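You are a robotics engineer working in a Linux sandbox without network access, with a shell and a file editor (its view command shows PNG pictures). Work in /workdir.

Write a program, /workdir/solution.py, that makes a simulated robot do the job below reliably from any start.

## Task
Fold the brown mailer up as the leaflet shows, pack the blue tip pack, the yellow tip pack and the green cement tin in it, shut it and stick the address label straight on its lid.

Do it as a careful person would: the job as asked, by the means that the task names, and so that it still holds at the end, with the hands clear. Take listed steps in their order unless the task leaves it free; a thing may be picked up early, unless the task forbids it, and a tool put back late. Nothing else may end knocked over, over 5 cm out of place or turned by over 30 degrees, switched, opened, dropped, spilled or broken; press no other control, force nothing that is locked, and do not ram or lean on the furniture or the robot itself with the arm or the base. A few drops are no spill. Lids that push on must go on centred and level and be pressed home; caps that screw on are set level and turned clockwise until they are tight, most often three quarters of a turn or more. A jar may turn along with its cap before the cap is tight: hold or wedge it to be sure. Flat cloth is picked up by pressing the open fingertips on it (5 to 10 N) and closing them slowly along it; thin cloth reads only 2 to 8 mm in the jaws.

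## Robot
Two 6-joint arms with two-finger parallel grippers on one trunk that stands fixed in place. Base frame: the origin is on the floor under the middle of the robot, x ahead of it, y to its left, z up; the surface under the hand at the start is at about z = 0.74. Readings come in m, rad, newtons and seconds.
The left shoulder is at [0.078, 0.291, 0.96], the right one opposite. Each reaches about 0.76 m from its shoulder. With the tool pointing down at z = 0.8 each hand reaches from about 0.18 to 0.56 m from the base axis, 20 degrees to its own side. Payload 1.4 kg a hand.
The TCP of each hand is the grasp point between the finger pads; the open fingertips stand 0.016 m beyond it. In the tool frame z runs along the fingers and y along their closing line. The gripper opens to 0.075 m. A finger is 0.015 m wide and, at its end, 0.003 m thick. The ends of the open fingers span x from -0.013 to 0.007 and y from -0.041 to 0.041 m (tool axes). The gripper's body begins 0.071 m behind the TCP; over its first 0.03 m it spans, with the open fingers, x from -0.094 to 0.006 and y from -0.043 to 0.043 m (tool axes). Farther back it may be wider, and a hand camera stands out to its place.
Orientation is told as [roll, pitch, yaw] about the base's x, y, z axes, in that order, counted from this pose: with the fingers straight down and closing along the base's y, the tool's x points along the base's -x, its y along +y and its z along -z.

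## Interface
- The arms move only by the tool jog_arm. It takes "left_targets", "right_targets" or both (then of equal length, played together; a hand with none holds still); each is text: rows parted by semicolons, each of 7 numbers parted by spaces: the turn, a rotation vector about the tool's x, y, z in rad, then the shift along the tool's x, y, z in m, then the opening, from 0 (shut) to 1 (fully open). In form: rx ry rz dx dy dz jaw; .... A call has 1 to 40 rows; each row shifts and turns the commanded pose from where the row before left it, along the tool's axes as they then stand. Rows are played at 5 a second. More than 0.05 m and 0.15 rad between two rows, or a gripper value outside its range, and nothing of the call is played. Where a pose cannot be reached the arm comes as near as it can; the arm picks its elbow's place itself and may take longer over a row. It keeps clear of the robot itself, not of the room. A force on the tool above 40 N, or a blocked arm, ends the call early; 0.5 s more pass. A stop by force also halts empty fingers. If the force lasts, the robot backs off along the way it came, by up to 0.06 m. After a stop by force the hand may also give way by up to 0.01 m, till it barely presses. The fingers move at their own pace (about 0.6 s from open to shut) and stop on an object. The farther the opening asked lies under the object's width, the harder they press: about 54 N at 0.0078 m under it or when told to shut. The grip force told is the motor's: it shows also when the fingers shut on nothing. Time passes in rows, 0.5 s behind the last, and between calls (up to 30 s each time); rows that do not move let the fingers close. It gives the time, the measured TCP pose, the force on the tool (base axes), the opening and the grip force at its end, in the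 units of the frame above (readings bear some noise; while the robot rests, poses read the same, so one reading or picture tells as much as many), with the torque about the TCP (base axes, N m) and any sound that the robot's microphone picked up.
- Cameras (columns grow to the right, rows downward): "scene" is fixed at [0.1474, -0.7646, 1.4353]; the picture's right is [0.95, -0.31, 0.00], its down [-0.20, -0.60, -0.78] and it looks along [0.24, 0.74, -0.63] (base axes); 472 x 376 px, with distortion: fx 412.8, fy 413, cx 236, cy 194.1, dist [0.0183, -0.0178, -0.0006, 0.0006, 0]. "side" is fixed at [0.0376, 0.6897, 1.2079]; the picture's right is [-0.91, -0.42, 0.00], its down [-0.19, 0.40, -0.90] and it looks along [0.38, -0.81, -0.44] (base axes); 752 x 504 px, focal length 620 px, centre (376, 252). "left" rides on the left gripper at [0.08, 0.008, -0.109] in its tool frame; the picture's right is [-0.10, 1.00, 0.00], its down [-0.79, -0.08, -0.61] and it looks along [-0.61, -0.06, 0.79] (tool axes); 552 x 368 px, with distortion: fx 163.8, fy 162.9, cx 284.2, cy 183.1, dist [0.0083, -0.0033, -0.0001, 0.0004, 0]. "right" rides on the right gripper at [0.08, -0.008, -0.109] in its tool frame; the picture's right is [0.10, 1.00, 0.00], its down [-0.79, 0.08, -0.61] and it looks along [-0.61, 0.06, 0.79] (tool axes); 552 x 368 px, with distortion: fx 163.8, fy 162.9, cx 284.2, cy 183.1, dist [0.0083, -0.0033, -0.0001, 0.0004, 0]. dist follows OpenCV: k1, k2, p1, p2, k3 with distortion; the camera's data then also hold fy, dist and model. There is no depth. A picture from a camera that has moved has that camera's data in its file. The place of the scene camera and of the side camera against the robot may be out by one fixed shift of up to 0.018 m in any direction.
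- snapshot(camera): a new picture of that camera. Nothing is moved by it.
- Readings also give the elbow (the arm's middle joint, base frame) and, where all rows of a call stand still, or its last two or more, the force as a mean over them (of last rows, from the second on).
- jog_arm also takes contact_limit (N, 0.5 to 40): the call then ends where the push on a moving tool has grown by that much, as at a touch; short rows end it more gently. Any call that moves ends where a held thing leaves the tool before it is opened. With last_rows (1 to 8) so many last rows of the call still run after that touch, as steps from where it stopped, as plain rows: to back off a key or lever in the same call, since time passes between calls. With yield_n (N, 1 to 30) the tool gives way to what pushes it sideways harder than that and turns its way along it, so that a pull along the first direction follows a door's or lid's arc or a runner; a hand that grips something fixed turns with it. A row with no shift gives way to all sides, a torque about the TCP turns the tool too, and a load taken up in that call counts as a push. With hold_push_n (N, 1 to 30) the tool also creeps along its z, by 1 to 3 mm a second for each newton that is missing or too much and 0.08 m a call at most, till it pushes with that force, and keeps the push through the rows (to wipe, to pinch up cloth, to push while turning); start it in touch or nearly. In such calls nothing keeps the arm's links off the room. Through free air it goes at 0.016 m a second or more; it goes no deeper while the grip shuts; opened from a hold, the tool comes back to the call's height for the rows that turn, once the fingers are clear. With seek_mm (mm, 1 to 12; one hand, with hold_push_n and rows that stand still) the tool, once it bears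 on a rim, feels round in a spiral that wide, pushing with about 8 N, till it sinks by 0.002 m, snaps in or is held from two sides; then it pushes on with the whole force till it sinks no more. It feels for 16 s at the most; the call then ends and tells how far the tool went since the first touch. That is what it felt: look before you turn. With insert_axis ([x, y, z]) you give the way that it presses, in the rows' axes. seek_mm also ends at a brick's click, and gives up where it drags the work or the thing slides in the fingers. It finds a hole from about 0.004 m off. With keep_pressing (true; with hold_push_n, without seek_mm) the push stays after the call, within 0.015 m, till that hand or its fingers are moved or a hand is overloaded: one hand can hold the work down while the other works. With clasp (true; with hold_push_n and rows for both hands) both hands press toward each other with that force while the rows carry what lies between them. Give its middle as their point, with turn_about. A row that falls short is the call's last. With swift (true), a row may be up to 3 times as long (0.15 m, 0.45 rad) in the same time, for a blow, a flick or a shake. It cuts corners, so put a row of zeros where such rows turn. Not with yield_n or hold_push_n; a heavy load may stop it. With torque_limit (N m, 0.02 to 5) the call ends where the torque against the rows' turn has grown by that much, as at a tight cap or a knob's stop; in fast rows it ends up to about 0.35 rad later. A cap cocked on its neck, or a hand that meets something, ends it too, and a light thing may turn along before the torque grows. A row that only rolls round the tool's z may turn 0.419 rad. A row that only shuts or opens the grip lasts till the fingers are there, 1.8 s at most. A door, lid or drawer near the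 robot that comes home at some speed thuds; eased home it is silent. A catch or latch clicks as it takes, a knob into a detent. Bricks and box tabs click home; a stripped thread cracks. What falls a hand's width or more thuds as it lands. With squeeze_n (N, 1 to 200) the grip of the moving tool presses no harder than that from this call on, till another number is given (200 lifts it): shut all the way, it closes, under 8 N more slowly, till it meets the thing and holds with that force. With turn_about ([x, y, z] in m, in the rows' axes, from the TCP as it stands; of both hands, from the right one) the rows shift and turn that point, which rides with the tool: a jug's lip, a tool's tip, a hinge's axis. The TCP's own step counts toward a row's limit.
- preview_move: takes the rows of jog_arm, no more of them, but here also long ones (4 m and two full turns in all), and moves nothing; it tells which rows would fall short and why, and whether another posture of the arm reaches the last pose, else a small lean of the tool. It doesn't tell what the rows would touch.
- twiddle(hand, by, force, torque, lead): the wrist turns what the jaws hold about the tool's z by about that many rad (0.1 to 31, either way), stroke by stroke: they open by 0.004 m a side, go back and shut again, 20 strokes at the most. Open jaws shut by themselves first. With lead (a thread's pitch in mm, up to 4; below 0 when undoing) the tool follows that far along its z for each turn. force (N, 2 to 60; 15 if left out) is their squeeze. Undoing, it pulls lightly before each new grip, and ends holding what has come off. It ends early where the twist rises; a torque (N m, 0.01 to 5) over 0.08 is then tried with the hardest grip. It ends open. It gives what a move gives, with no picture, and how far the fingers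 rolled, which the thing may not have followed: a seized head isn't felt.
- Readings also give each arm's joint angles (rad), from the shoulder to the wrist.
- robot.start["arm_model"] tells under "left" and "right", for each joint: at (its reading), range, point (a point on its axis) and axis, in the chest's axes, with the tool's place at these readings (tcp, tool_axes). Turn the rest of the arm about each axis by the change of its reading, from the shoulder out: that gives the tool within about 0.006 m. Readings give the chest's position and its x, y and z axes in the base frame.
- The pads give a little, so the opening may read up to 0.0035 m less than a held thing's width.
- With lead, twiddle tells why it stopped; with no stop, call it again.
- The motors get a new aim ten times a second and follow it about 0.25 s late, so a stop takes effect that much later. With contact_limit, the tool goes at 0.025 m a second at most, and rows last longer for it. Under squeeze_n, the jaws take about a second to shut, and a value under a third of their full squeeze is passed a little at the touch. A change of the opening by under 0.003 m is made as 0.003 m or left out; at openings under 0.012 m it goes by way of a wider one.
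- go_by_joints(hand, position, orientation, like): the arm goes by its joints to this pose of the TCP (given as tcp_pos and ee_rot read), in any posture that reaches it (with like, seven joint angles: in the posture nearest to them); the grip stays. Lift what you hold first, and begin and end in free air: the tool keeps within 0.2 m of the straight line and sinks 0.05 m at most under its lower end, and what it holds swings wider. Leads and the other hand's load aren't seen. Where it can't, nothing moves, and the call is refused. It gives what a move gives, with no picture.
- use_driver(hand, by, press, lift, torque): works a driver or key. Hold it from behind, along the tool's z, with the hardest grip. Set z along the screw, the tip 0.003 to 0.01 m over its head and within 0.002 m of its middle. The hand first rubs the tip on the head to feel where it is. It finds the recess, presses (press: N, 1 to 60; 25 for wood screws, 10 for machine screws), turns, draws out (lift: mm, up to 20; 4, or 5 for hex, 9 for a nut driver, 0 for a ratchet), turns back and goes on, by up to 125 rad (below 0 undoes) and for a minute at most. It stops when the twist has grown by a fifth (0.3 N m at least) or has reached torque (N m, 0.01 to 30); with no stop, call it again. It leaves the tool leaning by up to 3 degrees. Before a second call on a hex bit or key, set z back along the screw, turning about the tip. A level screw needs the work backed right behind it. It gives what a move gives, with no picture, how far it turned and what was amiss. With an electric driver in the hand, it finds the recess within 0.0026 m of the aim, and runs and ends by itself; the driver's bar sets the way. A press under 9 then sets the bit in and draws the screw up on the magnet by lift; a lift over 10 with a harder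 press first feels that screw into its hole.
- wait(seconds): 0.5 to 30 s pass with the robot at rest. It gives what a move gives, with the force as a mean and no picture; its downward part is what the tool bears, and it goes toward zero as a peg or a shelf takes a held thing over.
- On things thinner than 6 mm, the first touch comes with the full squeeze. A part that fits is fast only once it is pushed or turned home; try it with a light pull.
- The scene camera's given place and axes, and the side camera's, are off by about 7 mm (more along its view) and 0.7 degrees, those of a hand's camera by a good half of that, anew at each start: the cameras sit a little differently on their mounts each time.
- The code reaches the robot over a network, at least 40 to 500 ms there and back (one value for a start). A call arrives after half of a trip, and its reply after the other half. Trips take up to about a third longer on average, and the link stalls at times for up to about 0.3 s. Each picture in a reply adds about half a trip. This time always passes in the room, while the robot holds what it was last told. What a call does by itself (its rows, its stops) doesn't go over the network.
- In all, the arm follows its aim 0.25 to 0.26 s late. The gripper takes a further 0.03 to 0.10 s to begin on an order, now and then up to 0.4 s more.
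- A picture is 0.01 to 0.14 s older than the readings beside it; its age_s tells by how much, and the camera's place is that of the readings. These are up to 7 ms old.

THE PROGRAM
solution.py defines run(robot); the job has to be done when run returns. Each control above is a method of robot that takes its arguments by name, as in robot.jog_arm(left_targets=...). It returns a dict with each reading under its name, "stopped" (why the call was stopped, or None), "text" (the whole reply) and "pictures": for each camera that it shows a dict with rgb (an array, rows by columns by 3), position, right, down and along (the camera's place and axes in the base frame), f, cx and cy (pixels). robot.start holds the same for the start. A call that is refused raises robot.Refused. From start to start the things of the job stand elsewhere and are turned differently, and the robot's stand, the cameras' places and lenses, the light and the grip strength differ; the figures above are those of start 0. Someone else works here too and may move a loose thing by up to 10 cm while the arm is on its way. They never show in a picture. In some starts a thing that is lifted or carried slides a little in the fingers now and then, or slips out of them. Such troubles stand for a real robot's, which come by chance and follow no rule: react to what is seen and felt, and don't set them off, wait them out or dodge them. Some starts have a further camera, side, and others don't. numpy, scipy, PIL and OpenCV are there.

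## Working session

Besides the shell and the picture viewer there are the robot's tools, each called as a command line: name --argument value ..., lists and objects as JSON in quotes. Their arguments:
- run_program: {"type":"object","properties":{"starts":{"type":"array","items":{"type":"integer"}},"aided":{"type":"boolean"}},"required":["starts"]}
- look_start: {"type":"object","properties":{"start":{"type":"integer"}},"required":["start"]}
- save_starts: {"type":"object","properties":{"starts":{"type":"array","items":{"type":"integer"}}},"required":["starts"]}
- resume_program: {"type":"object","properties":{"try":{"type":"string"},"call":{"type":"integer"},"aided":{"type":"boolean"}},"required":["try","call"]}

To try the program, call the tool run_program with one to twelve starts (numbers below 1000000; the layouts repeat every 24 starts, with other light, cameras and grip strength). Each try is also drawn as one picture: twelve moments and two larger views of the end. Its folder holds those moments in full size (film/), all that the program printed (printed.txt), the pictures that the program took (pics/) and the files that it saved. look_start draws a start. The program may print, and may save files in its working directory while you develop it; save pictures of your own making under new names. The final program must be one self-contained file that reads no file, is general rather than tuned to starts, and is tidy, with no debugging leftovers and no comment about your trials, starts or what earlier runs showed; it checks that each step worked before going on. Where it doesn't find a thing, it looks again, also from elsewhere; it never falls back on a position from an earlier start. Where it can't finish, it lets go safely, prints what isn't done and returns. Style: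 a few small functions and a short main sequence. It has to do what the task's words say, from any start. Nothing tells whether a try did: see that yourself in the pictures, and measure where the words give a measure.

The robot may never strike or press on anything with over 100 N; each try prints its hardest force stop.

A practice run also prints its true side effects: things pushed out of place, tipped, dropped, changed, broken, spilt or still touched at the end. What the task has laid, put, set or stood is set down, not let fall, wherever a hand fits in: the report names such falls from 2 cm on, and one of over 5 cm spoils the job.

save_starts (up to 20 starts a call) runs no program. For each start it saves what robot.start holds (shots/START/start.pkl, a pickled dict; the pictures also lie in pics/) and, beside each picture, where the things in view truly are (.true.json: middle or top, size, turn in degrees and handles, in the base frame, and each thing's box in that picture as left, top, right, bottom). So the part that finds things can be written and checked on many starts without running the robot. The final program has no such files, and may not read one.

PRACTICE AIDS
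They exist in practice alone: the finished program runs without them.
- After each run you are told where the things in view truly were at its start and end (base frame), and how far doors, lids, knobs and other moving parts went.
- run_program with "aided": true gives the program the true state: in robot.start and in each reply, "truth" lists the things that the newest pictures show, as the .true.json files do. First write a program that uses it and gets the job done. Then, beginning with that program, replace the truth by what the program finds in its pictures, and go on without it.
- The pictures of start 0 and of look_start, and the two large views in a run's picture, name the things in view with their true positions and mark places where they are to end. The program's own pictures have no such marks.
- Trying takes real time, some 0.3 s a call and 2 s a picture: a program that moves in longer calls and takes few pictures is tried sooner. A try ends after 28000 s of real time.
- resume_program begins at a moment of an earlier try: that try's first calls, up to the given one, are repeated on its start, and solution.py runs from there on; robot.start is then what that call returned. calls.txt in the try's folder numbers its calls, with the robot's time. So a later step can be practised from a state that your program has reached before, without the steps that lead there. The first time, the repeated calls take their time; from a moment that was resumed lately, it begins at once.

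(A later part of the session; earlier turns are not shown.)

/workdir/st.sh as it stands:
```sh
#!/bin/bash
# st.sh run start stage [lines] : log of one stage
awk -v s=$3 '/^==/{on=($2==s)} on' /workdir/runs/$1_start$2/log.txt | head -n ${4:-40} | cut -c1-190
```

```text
truly, at the start (base frame, m): brown mailer middle [0.364, -0.092, 0.741], turned -98.0 degrees; blue tip pack middle [0.382, 0.241, 0.749], turned 2.0 degrees; brown mailer inside top [0.368, -0.093, 0.743], turned -98.0 degrees; yellow tip pack middle [0.493, 0.205, 0.749], turned 78.0 degrees; green cement tin middle [0.645, 0.051, 0.748], turned 116.0 degrees; address label middle [0.513, -0.36, 0.815], turned -84.0 degrees; brown mailer right outer wall middle [0.344, -0.226, 0.741], turned to -0.0 degrees (shut 90.0, open 0.0); brown mailer left inner wall middle [0.395, 0.12, 0.741], turned to 0.0 degrees (shut 90.0, open 0.0); brown mailer left front ear middle [0.291, 0.04, 0.741], turned to -0.0 degrees (shut 90.0, open 0.0); brown mailer left wall top middle [0.39, 0.081, 0.741], turned to 0.0 degrees (shut 90.0, open 0.0); brown mailer right wall top middle [0.338, -0.265, 0.741], turned to 0.0 degrees (shut 90.0, open 0.0); brown mailer right back ear middle [0.437, -0.225, 0.741], turned to 0.0 degrees (shut 90.0, open 0.0); brown mailer right front ear middle [0.256, -0.198, 0.741], turned to -0.0 degrees (shut 90.0, open 0.0); brown mailer left outer wall middle [0.384, 0.041, 0.741], turned to -0.0 degrees (shut 90.0, open 0.0); brown mailer back wall middle [0.456, -0.106, 0.741], turned to -0.0 degrees (shut 90.0, open 0.0); brown mailer front wall middle [0.272, -0.079, 0.741], turned to -0.0 degrees (shut 90.0, open 0.0)
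truly, at the end (base frame, m): address label middle [0.399, -0.033, 0.815], turned -85.0 degrees; brown mailer right wall top middle [0.41, -0.104, 0.815], turned to 90.3 degrees (shut 90.0, open 0.0); brown mailer left wall top middle [0.395, 0.086, 0.815], turned to 90.1 degrees (shut 90.0, open 0.0); brown mailer right front ear middle [0.378, -0.107, 0.777], turned to 89.5 degrees (shut 90.0, open 0.0); brown mailer right outer wall middle [0.41, -0.108, 0.778], turned to 89.6 degrees (shut 90.0, open 0.0); brown mailer right lid wing middle [0.411, -0.096, 0.785], turned to 90.0 degrees (shut 90.0, open 0.0); brown mailer right inner wall middle [0.409, -0.1, 0.779], turned to 89.2 degrees (shut 90.0, open 0.0); brown mailer left outer wall middle [0.394, 0.089, 0.778], turned to 89.6 degrees (shut 90.0, open 0.0); brown mailer left lid wing middle [0.397, 0.078, 0.785], turned to 89.2 degrees (shut 90.0, open 0.0); brown mailer left inner wall middle [0.395, 0.082, 0.779], turned to 89.3 degrees (shut 90.0, open 0.0); label feeder middle [0.539, -0.357, 0.777], turned -84.0 degrees; brown mailer lid middle [0.402, -0.009, 0.812], turned to 91.4 degrees (shut 90.0, open 0.0); brown mailer front wall middle [0.345, -0.014, 0.778], turned to 89.3 degrees (shut 90.0, open 0.0); brown mailer tuck flap middle [0.348, -0.014, 0.777], turned to 88.2 degrees (shut 90.0, open 0.0); brown mailer back wall middle [0.458, -0.005, 0.778], turned to 91.0 degrees (shut 90.0, open 0.0); white dye bottle middle [0.335, -0.63, 0.782], turned -90.0 degrees
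truly, parts that move: brown mailer right outer wall turns from 90 (shut) to 0 (open) degrees: -0 at the start, -0 to 90.4 on the way, 89.6 at the end; brown mailer left inner wall turns from 90 (shut) to 0 (open) degrees: 0 at the start, 0 to 136.5 on the way, 89.3 at the end; brown mailer left front ear turns from 90 (shut) to 0 (open) degrees: -0 at the start, -9 to 155.9 on the way, 89.5 at the end; brown mailer left wall top turns from 90 (shut) to 0 (open) degrees: 0 at the start, -1.8 to 94.9 on the way, 90.1 at the end; brown mailer right wall top turns from 90 (shut) to 0 (open) degrees: 0 at the start, -3.5 to 93 on the way, 90.3 at the end; brown mailer right back ear turns from 90 (shut) to 0 (open) degrees: 0 at the start, 0 to 172 on the way, 89.5 at the end; brown mailer right front ear turns from 90 (shut) to 0 (open) degrees: -0 at the start, -10.6 to 156 on the way, 89.5 at the end; brown mailer left outer wall turns from 90 (shut) to 0 (open) degrees: -0 at the start, -0 to 90.4 on the way, 89.6 at the end
Trying again, as the yellow tip pack has moved.

start 123: the program ran to its end; ended at 1142 s after 682 calls; force stops 0; side effects: none; picture: runs/152_start123/film.png
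truly, at the start (base frame, m): brown mailer middle [0.407, -0.13, 0.741], turned -81.0 degrees; blue tip pack middle [0.632, 0.129, 0.749], turned 15.0 degrees; brown mailer inside top [0.411, -0.129, 0.743], turned -81.0 degrees; yellow tip pack middle [0.52, 0.126, 0.749], turned -113.0 degrees; green cement tin middle [0.325, 0.174, 0.748], turned 109.0 degrees; address label middle [0.447, -0.474, 0.815], turned -85.0 degrees; brown mailer front wall middle [0.315, -0.145, 0.741], turned to -0.0 degrees (shut 90.0, open 0.0); brown mailer right front ear middle [0.336, -0.263, 0.741], turned to -0.0 degrees (shut 90.0, open 0.0); brown mailer right outer wall middle [0.428, -0.263, 0.741], turned to -0.0 degrees (shut 90.0, open 0.0); brown mailer right wall top middle [0.435, -0.302, 0.741], turned to 0.0 degrees (shut 90.0, open 0.0); brown mailer back wall middle [0.499, -0.115, 0.741], turned to -0.0 degrees (shut 90.0, open 0.0); brown mailer left front ear middle [0.297, -0.026, 0.741], turned to -0.0 degrees (shut 90.0, open 0.0); brown mailer right back ear middle [0.516, -0.234, 0.741], turned to 0.0 degrees (shut 90.0, open 0.0); brown mailer right inner wall middle [0.441, -0.341, 0.741], turned to 0.0 degrees (shut 90.0, open 0.0); brown mailer left outer wall middle [0.385, 0.004, 0.741], turned to -0.0 degrees (shut 90.0, open 0.0); brown mailer left back ear middle [0.478, 0.004, 0.741], turned to 0.0 degrees (shut 90.0, open 0.0)
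truly, at the end (base frame, m): brown mailer middle [0.431, 0.005, 0.741], turned -49.0 degrees; address label middle [0.445, -0.011, 0.815], turned -49.0 degrees; brown mailer left wall top middle [0.369, 0.077, 0.815], turned to 89.0 degrees (shut 90.0, open 0.0); brown mailer left outer wall middle [0.367, 0.08, 0.778], turned to 89.6 degrees (shut 90.0, open 0.0); brown mailer left lid wing middle [0.376, 0.072, 0.785], turned to 91.0 degrees (shut 90.0, open 0.0); brown mailer left inner wall middle [0.372, 0.075, 0.779], turned to 90.4 degrees (shut 90.0, open 0.0); brown mailer left front ear middle [0.345, 0.057, 0.777], turned to 89.5 degrees (shut 90.0, open 0.0); label feeder middle [0.473, -0.472, 0.777], turned -85.0 degrees; brown mailer right front ear middle [0.47, -0.087, 0.777], turned to 89.5 degrees (shut 90.0, open 0.0); brown mailer right wall top middle [0.494, -0.067, 0.815], turned to 88.9 degrees (shut 90.0, open 0.0); brown mailer front wall middle [0.388, -0.032, 0.778], turned to 89.4 degrees (shut 90.0, open 0.0); brown mailer tuck flap middle [0.391, -0.03, 0.777], turned to 88.2 degrees (shut 90.0, open 0.0); brown mailer right lid wing middle [0.49, -0.059, 0.785], turned to 89.2 degrees (shut 90.0, open 0.0); brown mailer right outer wall middle [0.496, -0.069, 0.778], turned to 89.6 degrees (shut 90.0, open 0.0); brown mailer lid middle [0.432, 0.006, 0.812], turned to 91.4 degrees (shut 90.0, open 0.0); brown mailer right inner wall middle [0.491, -0.064, 0.779], turned to 90.6 degrees (shut 90.0, open 0.0)
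truly, parts that move: brown mailer front wall turns from 90 (shut) to 0 (open) degrees: -0 at the start, -0 to 139.6 on the way, 89.4 at the end; brown mailer right front ear turns from 90 (shut) to 0 (open) degrees: -0 at the start, -9.8 to 156.6 on the way, 89.5 at the end; brown mailer right outer wall turns from 90 (shut) to 0 (open) degrees: -0 at the start, -0 to 90.4 on the way, 89.6 at the end; brown mailer right wall top turns from 90 (shut) to 0 (open) degrees: 0 at the start, 0 to 91.8 on the way, 88.9 at the end; brown mailer back wall turns from 90 (shut) to 0 (open) degrees: -0 at the start, -0.1 to 91.1 on the way, 91 at the end; brown mailer left front ear turns from 90 (shut) to 0 (open) degrees: -0 at the start, -8.5 to 157.1 on the way, 89.5 at the end; brown mailer right back ear turns from 90 (shut) to 0 (open) degrees: 0 at the start, 0 to 172 on the way, 89.5 at the end; brown mailer right inner wall turns from 90 (shut) to 0 (open) degrees: 0 at the start, 0 to 137.8 on the way, 90.6 at the end

start 124: the program ran to its end; ended at 1007 s after 620 calls; force stops 0; side effects: none; picture: runs/152_start124/film.png
truly, at the start (base frame, m): brown mailer middle [0.399, 0.005, 0.741], turned -79.0 degrees; blue tip pack middle [0.419, 0.318, 0.749], turned -8.0 degrees; brown mailer inside top [0.403, 0.006, 0.743], turned -79.0 degrees; yellow tip pack middle [0.643, 0.246, 0.749], turned -16.0 degrees; green cement tin middle [0.537, 0.261, 0.748], turned 4.0 degrees; address label middle [0.34, -0.369, 0.815], turned -90.0 degrees; white dye bottle middle [0.335, -0.58, 0.782], turned -90.0 degrees; label feeder middle [0.366, -0.369, 0.777], turned -90.0 degrees; dauber brush middle [0.445, -0.58, 0.778], turned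 90.0 degrees; brown polish tin middle [0.335, -0.67, 0.757], turned 90.0 degrees; brown mailer left front ear middle [0.286, 0.105, 0.741], turned to -0.0 degrees (shut 90.0, open 0.0); brown mailer left inner wall middle [0.357, 0.215, 0.741], turned to 0.0 degrees (shut 90.0, open 0.0); black polish lid middle [0.445, -0.67, 0.747], turned 90.0 degrees; brown mailer left wall top middle [0.365, 0.176, 0.741], turned to 0.0 degrees (shut 90.0, open 0.0); brown mailer left outer wall middle [0.373, 0.137, 0.741], turned to -0.0 degrees (shut 90.0, open 0.0); blue filler crayon middle [0.525, -0.71, 0.772], turned 90.0 degrees
truly, at the end (base frame, m): address label middle [0.392, -0.029, 0.815], turned -87.0 degrees; label feeder middle [0.365, -0.369, 0.777], turned -90.0 degrees; brown mailer right wall top middle [0.399, -0.102, 0.814], turned to 92.0 degrees (shut 90.0, open 0.0); brown mailer left wall top middle [0.39, 0.088, 0.814], turned to 91.0 degrees (shut 90.0, open 0.0); brown mailer right front ear middle [0.367, -0.103, 0.777], turned to 89.5 degrees (shut 90.0, open 0.0); brown mailer right outer wall middle [0.399, -0.105, 0.778], turned to 89.6 degrees (shut 90.0, open 0.0); brown mailer right lid wing middle [0.401, -0.094, 0.785], turned to 89.5 degrees (shut 90.0, open 0.0); brown mailer right inner wall middle [0.399, -0.098, 0.778], turned to 87.4 degrees (shut 90.0, open 0.0); brown mailer left outer wall middle [0.39, 0.092, 0.778], turned to 89.6 degrees (shut 90.0, open 0.0); brown mailer left inner wall middle [0.391, 0.085, 0.778], turned to 88.5 degrees (shut 90.0, open 0.0); brown mailer lid middle [0.395, -0.007, 0.812], turned to 91.4 degrees (shut 90.0, open 0.0); white dye bottle middle [0.335, -0.58, 0.782], turned -90.0 degrees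; brown mailer front wall middle [0.338, -0.009, 0.778], turned to 89.4 degrees (shut 90.0, open 0.0); brown mailer tuck flap middle [0.341, -0.009, 0.777], turned to 88.2 degrees (shut 90.0, open 0.0); dauber brush middle [0.445, -0.58, 0.778], turned 90.0 degrees; brown mailer back wall middle [0.451, -0.004, 0.778], turned to 91.0 degrees (shut 90.0, open 0.0)
truly, parts that move: brown mailer left front ear turns from 90 (shut) to 0 (open) degrees: -0 at the start, -5.8 to 156.3 on the way, 89.5 at the end; brown mailer left inner wall turns from 90 (shut) to 0 (open) degrees: 0 at the start, 0 to 138.7 on the way, 88.5 at the end; brown mailer left wall top turns from 90 (shut) to 0 (open) degrees: 0 at the start, -1.6 to 94.9 on the way, 91 at the end; brown mailer left outer wall turns from 90 (shut) to 0 (open) degrees: -0 at the start, -0 to 90.5 on the way, 89.6 at the end; brown mailer right inner wall turns from 90 (shut) to 0 (open) degrees: 0 at the start, 0 to 136.2 on the way, 87.4 at the end; brown mailer right front ear turns from 90 (shut) to 0 (open) degrees: -0 at the start, -6.7 to 156.2 on the way, 89.5 at the end; brown mailer right wall top turns from 90 (shut) to 0 (open) degrees: 0 at the start, -1.4 to 94.7 on the way, 92 at the end; brown mailer right outer wall turns from 90 (shut) to 0 (open) degrees: -0 at the start, -0 to 90.4 on the way, 89.6 at the end

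start 125: the program ran to its end; ended at 1101 s after 736 calls; force stops 0; side effects: none; picture: runs/152_start125/film.png
truly, at the start (base frame, m): brown mailer middle [0.422, -0.037, 0.741], turned -154.0 degrees; blue tip pack middle [0.289, 0.188, 0.749], turned -139.0 degrees; brown mailer inside top [0.424, -0.041, 0.743], turned -154.0 degrees; yellow tip pack middle [0.421, 0.225, 0.749], turned -107.0 degrees; green cement tin middle [0.513, 0.22, 0.748], turned -75.0 degrees; address label middle [0.27, -0.394, 0.815], turned -78.0 degrees; brown mailer right outer wall middle [0.3, -0.096, 0.741], turned to -0.0 degrees (shut 90.0, open 0.0); brown mailer right wall top middle [0.265, -0.114, 0.741], turned to 0.0 degrees (shut 90.0, open 0.0); brown mailer right back ear middle [0.354, -0.172, 0.741], turned to 0.0 degrees (shut 90.0, open 0.0); brown mailer front wall middle [0.381, 0.046, 0.741], turned to 0.0 degrees (shut 90.0, open 0.0); brown mailer right inner wall middle [0.229, -0.131, 0.741], turned to 0.0 degrees (shut 90.0, open 0.0); brown mailer right front ear middle [0.274, -0.008, 0.741], turned to -0.0 degrees (shut 90.0, open 0.0); brown mailer right lid wing middle [0.4, -0.253, 0.741], turned to 0.0 degrees (shut 90.0, open 0.0); brown mailer back wall middle [0.463, -0.121, 0.741], turned to -0.0 degrees (shut 90.0, open 0.0); brown mailer left front ear middle [0.49, 0.097, 0.741], turned to -0.0 degrees (shut 90.0, open 0.0); brown mailer lid middle [0.502, -0.203, 0.741], turned to -0.0 degrees (shut 90.0, open 0.0)
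truly, at the end (base frame, m): brown mailer middle [0.441, -0.003, 0.741], turned -53.0 degrees; address label middle [0.451, -0.018, 0.815], turned -52.0 degrees; label feeder middle [0.296, -0.389, 0.777], turned -78.0 degrees; brown mailer left wall top middle [0.383, 0.073, 0.814], turned to 91.9 degrees (shut 90.0, open 0.0); brown mailer left outer wall middle [0.381, 0.076, 0.778], turned to 89.6 degrees (shut 90.0, open 0.0); brown mailer left lid wing middle [0.389, 0.068, 0.785], turned to 89.2 degrees (shut 90.0, open 0.0); brown mailer left inner wall middle [0.385, 0.07, 0.778], turned to 87.5 degrees (shut 90.0, open 0.0); brown mailer left front ear middle [0.358, 0.054, 0.777], turned to 89.5 degrees (shut 90.0, open 0.0); brown mailer right front ear middle [0.474, -0.097, 0.777], turned to 89.5 degrees (shut 90.0, open 0.0); brown mailer right wall top middle [0.499, -0.078, 0.814], turned to 90.6 degrees (shut 90.0, open 0.0); brown mailer front wall middle [0.396, -0.037, 0.778], turned to 89.3 degrees (shut 90.0, open 0.0); brown mailer tuck flap middle [0.398, -0.035, 0.777], turned to 88.3 degrees (shut 90.0, open 0.0); brown mailer right lid wing middle [0.495, -0.071, 0.785], turned to 89.2 degrees (shut 90.0, open 0.0); brown mailer right outer wall middle [0.501, -0.081, 0.778], turned to 89.6 degrees (shut 90.0, open 0.0); brown mailer right inner wall middle [0.496, -0.075, 0.778], turned to 88.8 degrees (shut 90.0, open 0.0); brown mailer lid middle [0.441, -0.002, 0.812], turned to 91.4 degrees (shut 90.0, open 0.0)
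truly, parts that move: brown mailer right outer wall turns from 90 (shut) to 0 (open) degrees: -0 at the start, -0 to 90.5 on the way, 89.6 at the end; brown mailer right wall top turns from 90 (shut) to 0 (open) degrees: 0 at the start, -1.1 to 91.9 on the way, 90.6 at the end; brown mailer right back ear turns from 90 (shut) to 0 (open) degrees: 0 at the start, 0 to 172 on the way, 89.5 at the end; brown mailer front wall turns from 90 (shut) to 0 (open) degrees: 0 at the start, 0 to 140 on the way, 89.3 at the end; brown mailer right inner wall turns from 90 (shut) to 0 (open) degrees: 0 at the start, 0 to 135.2 on the way, 88.8 at the end; brown mailer right front ear turns from 90 (shut) to 0 (open) degrees: -0 at the start, -10.9 to 156 on the way, 89.5 at the end; brown mailer right lid wing turns from 90 (shut) to 0 (open) degrees: 0 at the start, 0 to 168.9 on the way, 89.2 at the end; brown mailer back wall turns from 90 (shut) to 0 (open) degrees: -0 at the start, -0.1 to 91.1 on the way, 91 at the end
Trying again, as a move was cut short: stopped in row 6 (left hand): the held thing left the tool; the commanded pose is now the measured one.
```

```bash
cd /workdir && ./st.sh 152 121 4 60 | cut -c1-220; echo; ./st.sh 152 118 20 60 | cut -c1-220
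```

```text
== 4 stand_front call 87 t 122.2
  pair 0 56 0.75 [26 26 57 132] 0.98 [25 149 148 81] [46]
  look 90 l q0.98 n130 [387 -86] -92.0 err[-1 -1] 0.2 
  look 93 r q0.97 n146 [387 -86] -91.8 err[0 -1] 0.4 
  floor 94 r [154 -83 0] d[1 0 0] F[0 0 -3] w44.6 
  seated 95 r [147 -83 0] d[-1 0 0] F[-6 0 -10] w45.0 
  pried 96 r [126 -83 43] d[-1 0 -1] F[-5 0 -3] w45.0 
  look 100 lrs q0.99 n447 [388 -86] -91.8 err[0 -1] 0.4 rfe24(23)
  pair 7 224 0.28 [20 -2 41 184] 0.98 [24 147 0 83] [48]
  look 102 r q0.97 n145 [387 -85] -91.7 err[0 0] 0.5 
  floor 103 r [127 -132 2] d[1 0 2] F[0 2 -7] w29.5 
  wedged 104 r [114 -120 6] d[9 3 4] F[-4 5 -4] w29.9 
  follow 85 r [107 -71 68] d[3 -8 1] F[0 0 -2] w29.5 
  pinch 111 r [110 -44 67] d[-5 17 7] F[0 0 -3] w0.0 
  FAILED 111 the right hand missed its grip
  look 119 lrsS q0.98 n1108 [390 -85] -90.1 err[0 0] 0.1 
  look 123 lrsS q0.97 n1110 [390 -85] -90.1 err[0 0] 0.1 
  found btp 0.44 [508 193] 174 err [2 -1] 0.6
  found ytp 0.41 [239 205] 125 err [1 1] 0.1
  found gct 0.46 [579 110] 0 err [2 -1] -30.9
  pair 7 114 0.26 [20 2 41 177] 0.35 [19 125 25 119] [28]
  look 134 l q0.99 n187 [390 -85] -90.1 err[0 -1] 0.0 
  look 137 r q0.96 n121 [390 -84] -89.9 err[0 0] 0.2 
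  floor 138 r [127 -130 2] d[1 2 2] F[0 0 -4] w29.9 
  wedged 139 r [114 -121 6] d[9 2 4] F[-4 5 -4] w30.2 
  follow 85 r [106 -68 70] d[2 -5 4] F[0 0 -4] w29.9 
  pinch 146 r [111 -44 66] d[-4 17 6] F[0 0 -2] w0.0 
  FAILED 146 the right hand missed its grip
  look 154 lrsS q0.97 n1115 [392 -84] -89.3 err[0 0] -0.1 
  look 158 lrsS q0.97 n1114 [392 -84] -89.2 err[0 0] -0.1 
  found btp 0.44 [508 193] 174 err [2 -1] 0.3
  found ytp 0.43 [239 205] 125 err [1 1] 0.3
  found gct 0.47 [579 110] 0 err [2 -1] -30.9
  pair 7 114 0.26 [20 4 41 174] 0.34 [20 126 25 118] [28]
  look 169 l q0.99 n190 [391 -85] -89.4 err[0 -1] -0.2 
  look 172 r q0.97 n121 [392 -84] -89.1 err[0 0] 0.1 
  floor 173 r [126 -130 2] d[0 2 2] F[0 3 -7] w29.9 
  wedged 174 r [115 -121 6] d[10 2 3] F[-5 4 -1] w30.2 
  follow 85 r [106 -69 69] d[2 -6 2] F[0 0 -3] w29.9 
  pinch 181 r [112 -45 66] d[-3 17 6] F[0 0 -2] w0.0 
  FAILED 181 the right hand missed its grip
  look 189 lrsS q0.97 n1106 [393 -83] -88.3 err[0 0] -0.2 
  look 193 lrsS q0.97 n1108 [393 -83] -88.3 err[0 0] -0.2 
  found btp 0.43 [507 192] 174 err [2 -2] 0.3
  found ytp 0.42 [239 205] 124 err [2 1] -0.5
  found gct 0.47 [579 110] 0 err [2 -1] -30.9
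  pair 7 40 0.25 [20 7 41 170] 0.48 [20 127 25 108] [47]
  look 204 l q0.99 n175 [393 -84] -88.3 err[0 -1] -0.2 
  look 207 r q0.98 n126 [393 -83] -88.1 err[0 0] -0.0 
  floor 208 r [127 -130 1] d[1 2 1] F[0 0 -3] w29.9 
  wedged 209 r [114 -121 5] d[9 2 3] F[-5 3 -1] w30.2 
  follow 85 r [106 -70 68] d[2 -7 2] F[0 0 -3] w29.9 
  pinch 216 r [112 -44 66] d[-3 17 7] F[0 0 -2] w0.0 
  FAILED 216 the right hand missed its grip
  look 224 lrsS q0.96 n1123 [397 -82] -86.3 err[0 -1] -0.2 
  look 228 lrsS q0.96 n1122 [397 -82] -86.3 err[0 -1] -0.2 
  found btp 0.44 [508 193] 174 err [2 -1] 0.5
  found ytp 0.41 [239 205] 125 err [2 1] 0.3
  found gct 0.48 [579 110] 0 err [2 -1] -30.9
  plan 0.395,-0.020,-90 gct

== 20 stick_label call 625 t 996.4
  found al 0.77 [498 -340] -86 err [0 0] -0.2
  pair 2 2 0.24 [69 84 150 60] 0.24 [69 84 150 60] [99]
  lift 1 35
  found al 0.81 [504 -340] -85 err [6 1] 1.5
  snap 636 lifted r [343 26 86] d[0 -1 -1] F[0 1 -1] w12.1 | [495 -338 823] -86 tilt0
  snap 638 held r [343 42 87] d[1 1 2] F[0 0 0] w0.4 | [498 -338 827] -85 tilt2
  snap 640 up r [341 63 183] d[0 -1 -2] F[0 0 0] w0.4 | [507 -338 895] -85 tilt47
  look 644 lsS q1.00 n422 [413 -3] -88.3  
  pair 4 40 0.79 [7 39 8 219] 0.18 [94 213 5 106] [14]
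  look 646 r q0.92 n89 [414 -5] -88.4 err[1 -2] -0.4 
  pair 28 0 0.21 [222 206 120 144] 0.86 [91 107 15 220] [26]
  slip [  5.94  -0.62 -11.18] 1322.7378
  look 652 l q0.84 n43 [410 -4] -88.2 err[-3 -2] -0.2 
  snap 654 laid r [19 -41 91] d[-1 -1 5] F[0 2 -1] w0.4 | [406 -23 830] -98 tilt9
  snap 658 free r [15 -84 85] d[0 -1 -1] F[0 0 0] w12.5 | [402 -24 817] -98 tilt4
```

```bash
cd /workdir && sed -n 1,175p src/h_fold.py
```

```text
# ---------------------------------------------------------------- folding

BEHIND = .017
ON_BASE = [(abs(u) * 2, (u, v)) for u, v in product((-.06, -.03, 0, .03, .06), (-.02, .01, .04))]
ON_BACK = [(abs(u) * 2, (u, .1)) for u in (-.06, -.04, -.02, 0, .02, .04, .06)]
NEAR_FRONT = [(abs(u + .03) * 2, (u, v)) for u, v in product((-.07, -.05, -.03), (-.035, -.015))]
NEAR_BACK = [(abs(u) * 2 + (v < .06) * .05, (u, v)) for u, v in product((-.07, -.05, -.03, 0, .03, .05, .07), (.035, .09))]
AROUND_BACK = [(abs(u) * 2 + .1, (u, v)) for u, v in product((-.06, -.04, .04, .06), (-.01, .15, .19))]
MIDDLE = [(abs(u) * 2 + abs(v) * 3, (u, v)) for u, v in product((-.06, -.03, 0, .03, .06), (0, .02))]


def pad_on(name, angles, along, flip, tilt, angle, lean, depth=0., jaw=.03):
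    """The pad of the rear finger behind a flap's free edge, its tip reaching by depth past that edge."""
    hinge, axis, way, up = crease(name, angles, 0)
    out, face = crease(name, angles, angle)[2:]
    leaning = turn(-axis, lean)
    R = leaning @ turn(way, tilt) @ axes(-up, axis * flip)
    corner = TIP - .006 * U * np.sign(np.round(R[:, 0] @ leaning @ up, 3))
    down = -leaning @ up if face @ leaning @ up > 0 else -out
    edge = hinge + axis * along + out * PANELS[name].reach() - face * CARD / 2
    return Aim(edge + depth * down, R, jaw, point=corner, finger=np.sign(R[:, 1] @ way))


def pads_along(name, angles, alongs, fuss=1):
    """Places along a flap's edge and turns of the hand, with their costs."""
    return [(cost + fuss * abs(tilt) / 300, partial(pad_on, name, dict(angles), along, flip, tilt))
            for (cost, along), flip, tilt in product(alongs, (1, -1), (0, -12, 12, -24, 24, -36, 36))]


def sweeping(pad, angle, lean=25):
    """A pad on the back of a flap that stands at this angle."""
    aim = pad(angle, np.interp(angle, [15, 60, 120, 165], [lean, 20, 5, 3]), .013)
    return aim.by(Z * max(.002 - aim.p[2], 0))


def pinch_on(name, point, inward, flip, slant, angles):
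    """Shut fingertips at a point of a panel, given on the flat blank; they point inward, turned by slant."""
    R, t = fold(angles)[name]
    return Aim(R @ [*point, CARD / 2] + t, R @ turn(Z, slant) @ axes(inward, np.cross(Z, inward) * flip))


def swung(grip, angle, weight=6):
    """A grip on a back ear, given for the upright wall, with the wall at this angle; it presses the base down."""
    aim = grip.turned(PANELS['back'].hinge, U, angle - 90)
    moment = np.interp(angle, [0, 15, 35], [0, .36, .22])
    under = np.array([aim.p[0], PANELS['back'].hinge[1] - moment / weight, aim.p[2]])
    return aim.on(aim.R.T @ (under - aim.tcp)).but(force=-weight * Z)


class Folder(Placer):
    upright = False

    def pry(self, hand, name, alongs, spots, angle):
        """Lifts a flap off the table by the friction of a pad on its edge, until its crease takes a set."""
        def at(pad, a):
            way, face = crease(name, flat, a)[2:]
            return pad(a, 5 - .3 * a, jaw=.045).but(force=(-way + .3 * face * min(1, a / 14)) * push)
        flat, push = {}, 6.5
        pads, out = pads_along(name, flat, alongs, 6), crease(name, flat, 0)[2]
        pad = pads[self.team(hand, [(cost, [at(pad, 0), at(pad, angle)]) for cost, pad in pads],
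                             [{name: 0}, {name: angle}], flap(name), spots, 4 * out)][1]
        start = pad(0, 5, jaw=.045)
        self.approach(hand, start.by(out * .01 + Z * .03))
        self.move(**{hand: [start.by(out * .006 + Z * .004), start.by(out * .005, force=-3 * Z)]}, step=.01, push=1.5)
        floor = Z * self.felt(hand).p[2]
        self.trace('floor', hand)
        ramp = (.004, 1, 1.5), (.002, 2, 1), (0, 3, 1), (0, 3, 10), (0, push, 10)
        self.move(**{hand: [start.by(floor + out * d, force=-inward * out - down * Z) for d, inward, down in ramp]}, push=1.5, brace=True)
        self.trace('seated', hand)
        self.move(**{hand: [at(pad, a).by(floor) for a in steps(0, angle, 3)]}, step=.006, push=1.5, brace=True)
        self.trace('pried', hand)
        end = self.aim(hand).but(force=NONE)
        self.move(**{hand: [end.by(out * .008), end.by(out * .03 + Z * .015)]}, brace=True)
        self.check(flap(name)[-1], .55 * (angle - 11), 9)

    def get_behind(self, hand, at, start, out):
        behind = at(start).by(out * BEHIND)
        self.approach(hand, behind.by(Z * .04))
        self.move(**{hand: [behind, at(start)]}, step=.01)

    def overbend(self, hand, name, alongs, spots, angle):
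        """Pushes a flap that stands off the table over onto its neighbour, and lets it come back upright."""
        start, out = self.angles[name], crease(name, self.angles, 0)[2]
        pads, marks = pads_along(name, self.angles, alongs), np.linspace(start, angle, 6)
        at = partial(sweeping, pads[self.team(hand, [(cost, [sweeping(pad, a) for a in marks]) for cost, pad in pads],
                                              [{name: a} for a in marks], flap(name), spots, 3 * out)][1])
        self.get_behind(hand, at, start, out)
        self.follow(hand, at, steps(start, angle, 14), 14)
        self.trace('over', hand)
        self.move(**{hand: [at(a) for a in steps(angle, angle * .44, 10)]}, brace=True)
        self.move(**{hand: at(angle * .44).by(out * .005 + Z * .04)})
        self.check(name, angle * .51, angle * .4)

    def wedge(self, entry):
        """Slides a fingertip along the table, under the raised right front ear and toward its root."""
        self.approach('right', entry.by(-V * .006 + Z * .033))
        self.move(right=[entry.by(Z * h) for h in (.008, .004, .001)] + [entry.but(force=-2 * Z)], step=.01, push=1)
        self.trace('floor', 'right')
        floor = self.felt('right').p[2]
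        entry = entry.by(Z * ((floor + .0005 if floor > -.001 else .0035) - entry.p[2]))    # The tip may be off the table's edge.
        self.move(right=[entry.by(Z * .001), entry.by([0, .01, .001], force=2 * V), entry.by([-.021, .009, 0], force=[-3, 3.5, 1])],
                  step=.005, push=1, brace=True)
        self.trace('wedged', 'right')

    def start_front(self):
        """Gets a fingertip under the raised right front ear, lifts the front wall by the ear's root and sets the ear flat again."""
        def at(pad, a, deeper=0):
            out, face = crease('front', {}, a)[2:]
            force = -out * np.interp(a, [35, 67], [5.5, 0]) + face * np.interp(a, [0, 14, 40], [0, 4, 2.5])
            return pad(a, np.interp(a, [35, 85], [30, 8]), .008).by(V * np.interp(a, [50, 85], [deeper, 0]), force=force)

        def pinched(pad, a):
            hinge, axis = crease(ear, {'front': 85})[:2]
            return pad(85, 5, .015, CARD).on(TIP).by(.011 * U, jaw=0).turned(hinge, axis, a)
        ear, start, pads = 'right front ear', self.angles['front'], pads_along('front', {}, [(0, -.104)], 20)
        options = [(cost, [at(pad, 5), at(pad, 50), pinched(pad, -30)]) for cost, pad in pads]
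        pad = pads[self.team('right', options, [{}, {'front': 50}, {'front': 85}], ['front', ear], NEAR_FRONT, -4 * V)][1]
        if start > 9:
            self.get_behind('right', lambda a: at(pad, a).but(force=NONE), start, -V)
        else:
            self.wedge(pad(0, 30).by([.022, -.002, 0]))
        lifting = partial(at, pad, deeper=np.clip(self.felt('right').p[1] - self.aim('right').p[1], 0, .005))
        self.follow('right', lifting, [max(start, 5)] + [a for a in (12, 22, 35, 50, 67, 85) if a > start + 3], steer=0)
        self.move(right=[pinched(pad, 0).but(jaw=.02, force=2.5 * V), pinched(pad, 0).but(force=2 * V)], step=.006, squeeze=200, brace=True)
        self.grasped('right')
        eased = pinched(pad, -10)
        self.move(right=[eased, pinched(pad, -30), eased, eased.but(jaw=.04), eased.by(Z * .035, jaw=.04)])
        self.angles[ear] = 0
        self.check('front', 45, 15)

    def stand_front(self):
        ear = 'right front ear'
        self.settle()
        if self.angles['front'] < 9 and self.angles[ear] < 9:
            self.pry('right', ear, [(0, -.012), (.05, 0)], NEAR_FRONT, 54)
        if self.angles['front'] < 9 or self.angles[ear] > 9:
            self.start_front()
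        if self.angles['front'] < 60:
            self.overbend('right', 'front', [(abs(u) * 2, u) for u in (-.07, -.05, -.03, .03, .05, .07)], ON_BASE, 148)

    def turn_front_ear(self, hand):
        """Pinches an ear of the standing front wall and turns it in, far past square, so that it stays in."""
        def at(flip, slant, a):
            return pinch_on(ear, (SIDES[hand] * .128, -.111), V, flip, slant, {'front': self.angles['front'] + 5, ear: a})
        ear, far = hand + ' front ear', [(0, (-SIDES[hand] * u, v)) for u, v in ((.06, 0), (.06, .1), (.135, 0))]
        self.settle()
        start, wall = self.angles[ear], {'front': self.angles['front'] + 5}
        ways = list(product((1, -1), range(-30, 31, 10), (max(start, first) for first in (10, 22, 34))))
        options = [((abs(slant) + first) / 200, [at(flip, slant, a) for a in np.linspace(first, 157, 5)]) for flip, slant, first in ways]
        *way, first = ways[self.team(hand, options, [{**wall, ear: a} for a in np.linspace(start, 157, 5)], [ear, 'front'], far)]
        at = partial(at, *way)
        astride = at(first).but(p=at((start + first) / 2).p, jaw=.045)
        self.approach(hand, astride.by(-astride.R[:, 2] * .04))
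        self.move(**{hand: [astride, at(first)]}, step=.01, squeeze=200)
        self.grasped(hand)
        self.move(**{hand: [at(a) for a in steps(first, 157, 10)]})
        self.trace('turned', hand)
        free = at(85).but(jaw=.025)
        self.move(**{hand: [at(a) for a in steps(157, 85, 10)] + [free, free.by(-free.R[:, 2] * .04)]})
        self.check(ear, 82, 60)

    def stand_back_ear(self, hand):
        ear, alongs = hand + ' back ear', [(0, SIDES[hand] * .008)]
        self.settle()
        if self.angles[ear] < 9:
            self.pry(hand, ear, alongs, NEAR_BACK, 50)
        self.overbend(hand, ear, alongs, NEAR_BACK + AROUND_BACK, 176)

    def start_side(self, hand):
        """Raises an inner wall, pushes it upright, pinches it and lifts the outer wall by it."""
        def lifted(pad, a, upright=90):
            hinge = crease(top, {outer: a})[0]
            return pad(upright, 90 - upright, .018, CARD).on(TIP).by(hinge - PANELS[top].hinge, jaw=0)
```

```bash
cd /workdir && ./st.sh 152 121 4 200 | tail -n +60 | grep -v found | cut -c1-200; for s in 114 115 116 117 118 119 120 122 123 124 125; do echo "-- $s"; ./st.sh 152 $s 4 40 | grep -E "wedged|follow 85|pinch|FAILED|rfe" | cut -c1-130 | head -8; done
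```

```text
  plan 0.395,-0.020,-90 gct
  pair 36 36 0.76 [40 248 264 35] 0.76 [40 248 264 35] [99]
  plan 0.395,-0.020,-90
  pair 1 1 0.63 [23 142 203 26] 0.73 [23 184 36 124] [105]
  look 247 l q0.99 n135 [397 -82] -86.3 err[0 -1] -0.2 
  look 250 r q0.92 n192 [397 -82] -86.2 err[1 -1] -0.1 
  look 258 lrs q0.96 n540 [397 -33] -89.7 err[1 0] -0.6 
  plan 0.395,-0.020,-90
  pair 1 1 0.69 [23 152 208 26] 0.79 [23 182 37 165] [106]
  look 260 l q0.98 n131 [397 -35] -89.8 err[1 -2] -0.7 
  look 263 r q0.90 n193 [398 -35] -89.9 err[3 -2] -0.8 
  look 271 lrs q0.97 n549 [395 -23] -90.1 err[0 0] 0.0 
  plan 0.395,-0.020,-90
  pair 7 40 0.50 [20 6 41 192] 0.63 [21 132 22 61] [40]
  look 274 l q0.99 n162 [394 -24] -90.2 err[0 -1] -0.0 
  look 277 r q0.98 n130 [394 -23] -90.1 err[0 0] 0.0 
  floor 278 r [127 -129 2] d[1 3 2] F[0 -1 -2] w29.9 
  wedged 279 r [115 -119 6] d[10 4 4] F[-4 3 -1] w30.2 
  follow 85 r [106 -67 69] d[2 -4 2] F[0 0 -2] w29.9 
  pinch 286 r [110 -44 67] d[-5 18 7] F[0 0 -2] w0.0 
  FAILED 286 the right hand missed its grip
  look 294 lrsS q0.98 n1142 [398 -22] -87.7 err[0 0] -0.6 
  look 298 lrsS q0.98 n1140 [398 -22] -87.7 err[0 0] -0.6 
  pair 7 40 0.48 [20 12 41 198] 0.63 [21 133 23 61] [42]
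  look 309 l q0.99 n163 [398 -24] -87.8 err[-1 -2] -0.7 
  look 312 r q0.98 n127 [398 -22] -87.6 err[0 0] -0.5 
  floor 313 r [127 -129 2] d[1 3 2] F[0 0 -3] w29.9 
  wedged 314 r [115 -119 7] d[10 4 4] F[-5 4 -3] w30.2 
  follow 85 r [108 -69 68] d[4 -6 2] F[0 0 -2] w29.9 
  pinch 321 r [113 -45 67] d[-2 16 7] F[0 0 -2] w0.0 
  FAILED 321 the right hand missed its grip
  look 329 lrsS q0.97 n1131 [402 -21] -85.1 err[0 -1] 0.0 
  look 333 lrsS q0.98 n1132 [402 -21] -85.1 err[0 -1] 0.0 
  pair 7 40 0.46 [20 19 41 203] 0.63 [21 134 23 60] [44]
  look 344 l q0.99 n168 [402 -21] -85.1 err[0 -1] -0.0 
  look 347 r q0.99 n124 [403 -20] -85.0 err[0 0] 0.2 
  floor 348 r [129 -129 1] d[3 2 1] F[-1 -1 -1] w29.9 
  wedged 349 r [115 -119 6] d[10 4 4] F[-5 3 -1] w30.2 
  follow 85 r [108 -68 68] d[4 -5 2] F[0 0 -2] w29.9 
  pinch 356 r [112 -43 68] d[-3 19 8] F[0 0 -2] w0.0 
  FAILED 356 the right hand missed its grip
  look 364 lrsS q0.97 n1086 [406 -19] -82.5 err[0 0] -0.4 FR7
  look 368 lrsS q0.97 n1081 [406 -19] -82.5 err[0 0] -0.4 
  pair 7 132 0.44 [20 24 41 200] 0.22 [12 178 27 65] [41]
  look 379 l q0.99 n222 [406 -20] -82.6 err[0 -1] -0.5 
  look 382 r q0.97 n118 [406 -19] -82.4 err[0 0] -0.3 
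  floor 383 r [130 -130 1] d[4 2 1] F[-1 -2 -1] w29.9 
  wedged 384 r [113 -119 6] d[8 4 4] F[-4 3 0] w30.2 
  follow 85 r [104 -46 78] d[0 18 11] F[-1 1 -4] w29.9 
  pinch 391 r [113 -42 68] d[-2 19 8] F[0 0 -2] w0.0 
  FAILED 391 the right hand missed its grip
  astray 394 l [-30 36 23] d[22 31 -33] F[-7 -4 8] w40.3 
  anchor 395 left [2 -2 -1] 0.8
  look 400 lrsS q0.96 n1038 [409 -17] -80.9 err[0 0] 0.2 FR15 rfe38(39)
  look 404 lrsS q0.96 n1035 [409 -17] -80.9 err[0 0] 0.2 
  plan 0.395,-0.010,-90
  pair 1 7 0.67 [23 145 45 26] 1.10 [30 102 10 155] [140]
  look 415 l q0.99 n133 [408 -19] -81.0 err[-1 -2] 0.1 
  look 418 r q0.94 n107 [409 -16] -80.8 err[0 1] 0.3 
  look 426 lrs q0.98 n479 [402 -13] -86.6 err[0 0] -0.4 
  plan 0.395,-0.010,-90
  pair 1 1 0.71 [23 151 43 27] 0.76 [23 182 15 182] [104]
  look 428 l q0.98 n134 [401 -14] -86.6 err[0 -1] -0.5 
  look 431 r q0.98 n181 [401 -13] -86.5 err[0 0] -0.4 
  look 439 lrs q0.98 n541 [397 -11] -89.0 err[1 0] 0.2 
  plan 0.395,-0.010,-90
  pair 7 134 0.54 [20 10 38 183] 0.27 [12 174 25 54] [43]
  look 442 l q0.99 n225 [396 -12] -89.1 err[0 -1] -0.0 
  look 445 r q0.98 n120 [397 -11] -88.9 err[0 0] 0.3 
  follow 85 r [107 -66 68] d[3 -3 2] F[0 0 -2] w29.9 
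  pinch 452 r [113 -43 66] d[-2 18 6] F[0 -1 -1] w0.0 
  FAILED 452 the right hand missed its grip
GAVE UP
-- 114
  look 102 lrs q0.97 n408 [427 54] -85.7 err[1 0] -0.1 rfe23(25)
  wedged 110 r [112 -124 3] d[7 -1 1] F[-4 4 -1] w30.4 
  follow 85 r [113 -65 68] d[9 -1 2] F[-1 3 0] w30.4 
  pinch 117 r [117 -62 68] d[2 0 8] F[0 3 -4] w1.6 
  look 121 lrs q0.90 n450 [429 56] -84.6 err[1 0] -0.1 FR43(43) rfe1(3)
-- 115
  look 91 lrs q0.99 n420 [393 -39] -91.6 err[0 -1] 0.4 rfe24(25)
  wedged 99 r [113 -124 2] d[8 -1 0] F[-4 3 0] w30.8 
  follow 85 r [113 -63 69] d[9 1 2] F[-1 3 -1] w30.8 
  pinch 106 r [117 -60 68] d[2 1 8] F[0 3 -6] w1.8 
  look 110 lrs q0.99 n473 [394 -38] -91.3 err[1 0] -0.4 FR43(44) rfe1(3)
  look 131 lrs q0.98 n361 [394 -38] -91.1 err[0 0] -0.2 FR75(73) rfe1(-3)
-- 116
  look 92 lrs q0.99 n412 [393 -4] -89.2 err[0 0] 0.2 rfe25(26)
  wedged 100 r [112 -125 2] d[7 -2 0] F[-4 5 -2] w30.8 
  follow 85 r [113 -65 68] d[9 -2 1] F[-1 3 0] w30.8 
  pinch 107 r [117 -60 67] d[2 1 8] F[0 2 -5] w2.0 
  look 111 lrs q0.98 n453 [396 -2] -88.1 err[1 0] 0.3 FR44(44) rfe1(3)
  look 132 lrs q0.92 n345 [395 -2] -87.9 err[0 0] 0.5 FR74(75) rfe1(-3)
-- 117
  look 149 lrs q0.94 n486 [386 -28] -85.0 err[-1 -1] 0.8 rfe23(24)
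  wedged 157 r [119 -124 2] d[14 -2 1] F[-5 3 -1] w30.4 
  follow 85 r [114 -64 67] d[10 0 1] F[-2 3 0] w30.4 
  pinch 164 r [126 -57 67] d[11 4 8] F[-2 2 -4] w1.7 
  look 168 lrs q0.98 n467 [388 -27] -83.8 err[-1 0] 1.0 FR43(44) rfe1(3)
  look 189 lrs q0.98 n341 [388 -26] -83.7 err[-1 0] 1.1 FR75(74) rfe1(-3)
-- 118
  look 126 lrs q0.99 n422 [389 -40] -93.2 err[1 -1] -0.1 rfe24(24)
  wedged 135 r [111 -125 2] d[6 -2 1] F[-3 5 -2] w30.0 
  follow 85 r [112 -67 68] d[8 -3 1] F[-1 3 -1] w30.0 
  pinch 142 r [116 -62 68] d[1 0 8] F[0 3 -6] w2.0 
  look 146 lrs q0.98 n507 [389 -39] -93.0 err[1 0] 0.1 FR42(43) rfe1(3)
  look 167 lrs q0.94 n357 [389 -39] -92.9 err[1 0] 0.2 FR71(72) rfe1(-3)
-- 119
  look 79 lrs q0.98 n428 [434 -37] -86.6 err[0 -1] 0.0 rfe25(25)
  wedged 87 r [116 -123 3] d[11 0 2] F[-5 4 -1] w30.2 
  follow 85 r [113 -66 69] d[9 -2 2] F[-2 4 -2] w30.2 
  pinch 94 r [119 -66 67] d[4 -4 7] F[0 4 -5] w2.1 
  look 98 lrs q0.99 n451 [435 -35] -85.5 err[0 0] 0.2 FR41(42) rfe0(3)
  look 119 lrs q0.99 n368 [435 -34] -85.3 err[0 0] 0.3 FR70(73) rfe1(-3)
-- 120
  look 161 lrs q0.98 n432 [391 -13] -86.6 err[0 0] -0.3 rfe24(24)
  wedged 169 r [108 -124 3] d[3 -1 1] F[-3 5 -3] w30.4 
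  follow 85 r [110 -61 69] d[6 3 3] F[-1 3 -1] w30.4 
  pinch 176 r [111 -59 68] d[-4 3 9] F[0 3 -6] w1.8 
  look 180 lrs q0.96 n435 [392 -13] -86.2 err[0 0] 0.1 FR43(44) rfe1(2)
-- 122
  look 123 lrs q0.98 n450 [394 -24] -90.6 err[0 0] 0.1 rfe25(25)
  wedged 131 r [119 -125 2] d[14 -2 0] F[-5 4 0] w30.0 
  follow 85 r [114 -62 69] d[10 2 2] F[-2 3 -1] w30.0 
  pinch 138 r [129 -58 70] d[14 3 10] F[-2 2 -4] w1.5 
  look 142 lrs q0.99 n536 [397 -22] -88.9 err[1 1] 0.7 FR41(42) rfe0(4)
  look 163 lrs q0.99 n432 [397 -22] -88.9 err[1 1] 0.8 FR71(74) rfe1(-4)
-- 123
  look 79 lrs q0.97 n458 [405 -107] -87.5 err[1 -1] -0.6 rfe23(23)
  wedged 87 r [112 -123 2] d[7 -1 1] F[-4 5 -2] w30.5 
  follow 85 r [112 -64 68] d[8 -1 1] F[-1 3 0] w30.5 
  pinch 94 r [115 -58 67] d[0 4 8] F[0 3 -6] w2.0 
  look 98 lrs q0.96 n454 [408 -105] -86.1 err[1 0] -0.2 FR44(44) rfe1(3)
  look 118 lrs q0.99 n404 [408 -105] -86.1 err[1 0] -0.2 FR71(74) rfe1(-3)
-- 124
  look 92 lrs q0.96 n477 [397 9] -88.4 err[1 -1] -0.5 rfe24(24)
  wedged 100 r [114 -125 2] d[9 -2 0] F[-4 4 -1] w30.1 
  follow 85 r [114 -67 68] d[10 -4 2] F[-1 3 -1] w30.1 
  pinch 107 r [119 -64 67] d[4 -3 7] F[0 3 -4] w1.9 
  look 111 lrs q0.94 n363 [399 10] -87.7 err[1 0] -0.8 FR42(42) rfe0(3)
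-- 125
  look 139 lrs q0.97 n478 [393 -18] -93.0 err[1 0] 0.2 rfe23(25)
  wedged 147 r [123 -123 5] d[18 0 2] F[-5 4 -2] w29.9 
  follow 85 r [117 -63 67] d[13 1 0] F[-2 3 1] w29.9 
  pinch 154 r [128 -54 69] d[13 7 10] F[-2 2 -4] w1.2 
  look 158 lrs q0.98 n555 [394 -17] -92.6 err[1 0] -0.4 FR45(45) rfe1(3)
  look 179 lrs q0.92 n508 [394 -17] -92.5 err[1 0] -0.3 FR72(73) rfe0(-3)
```

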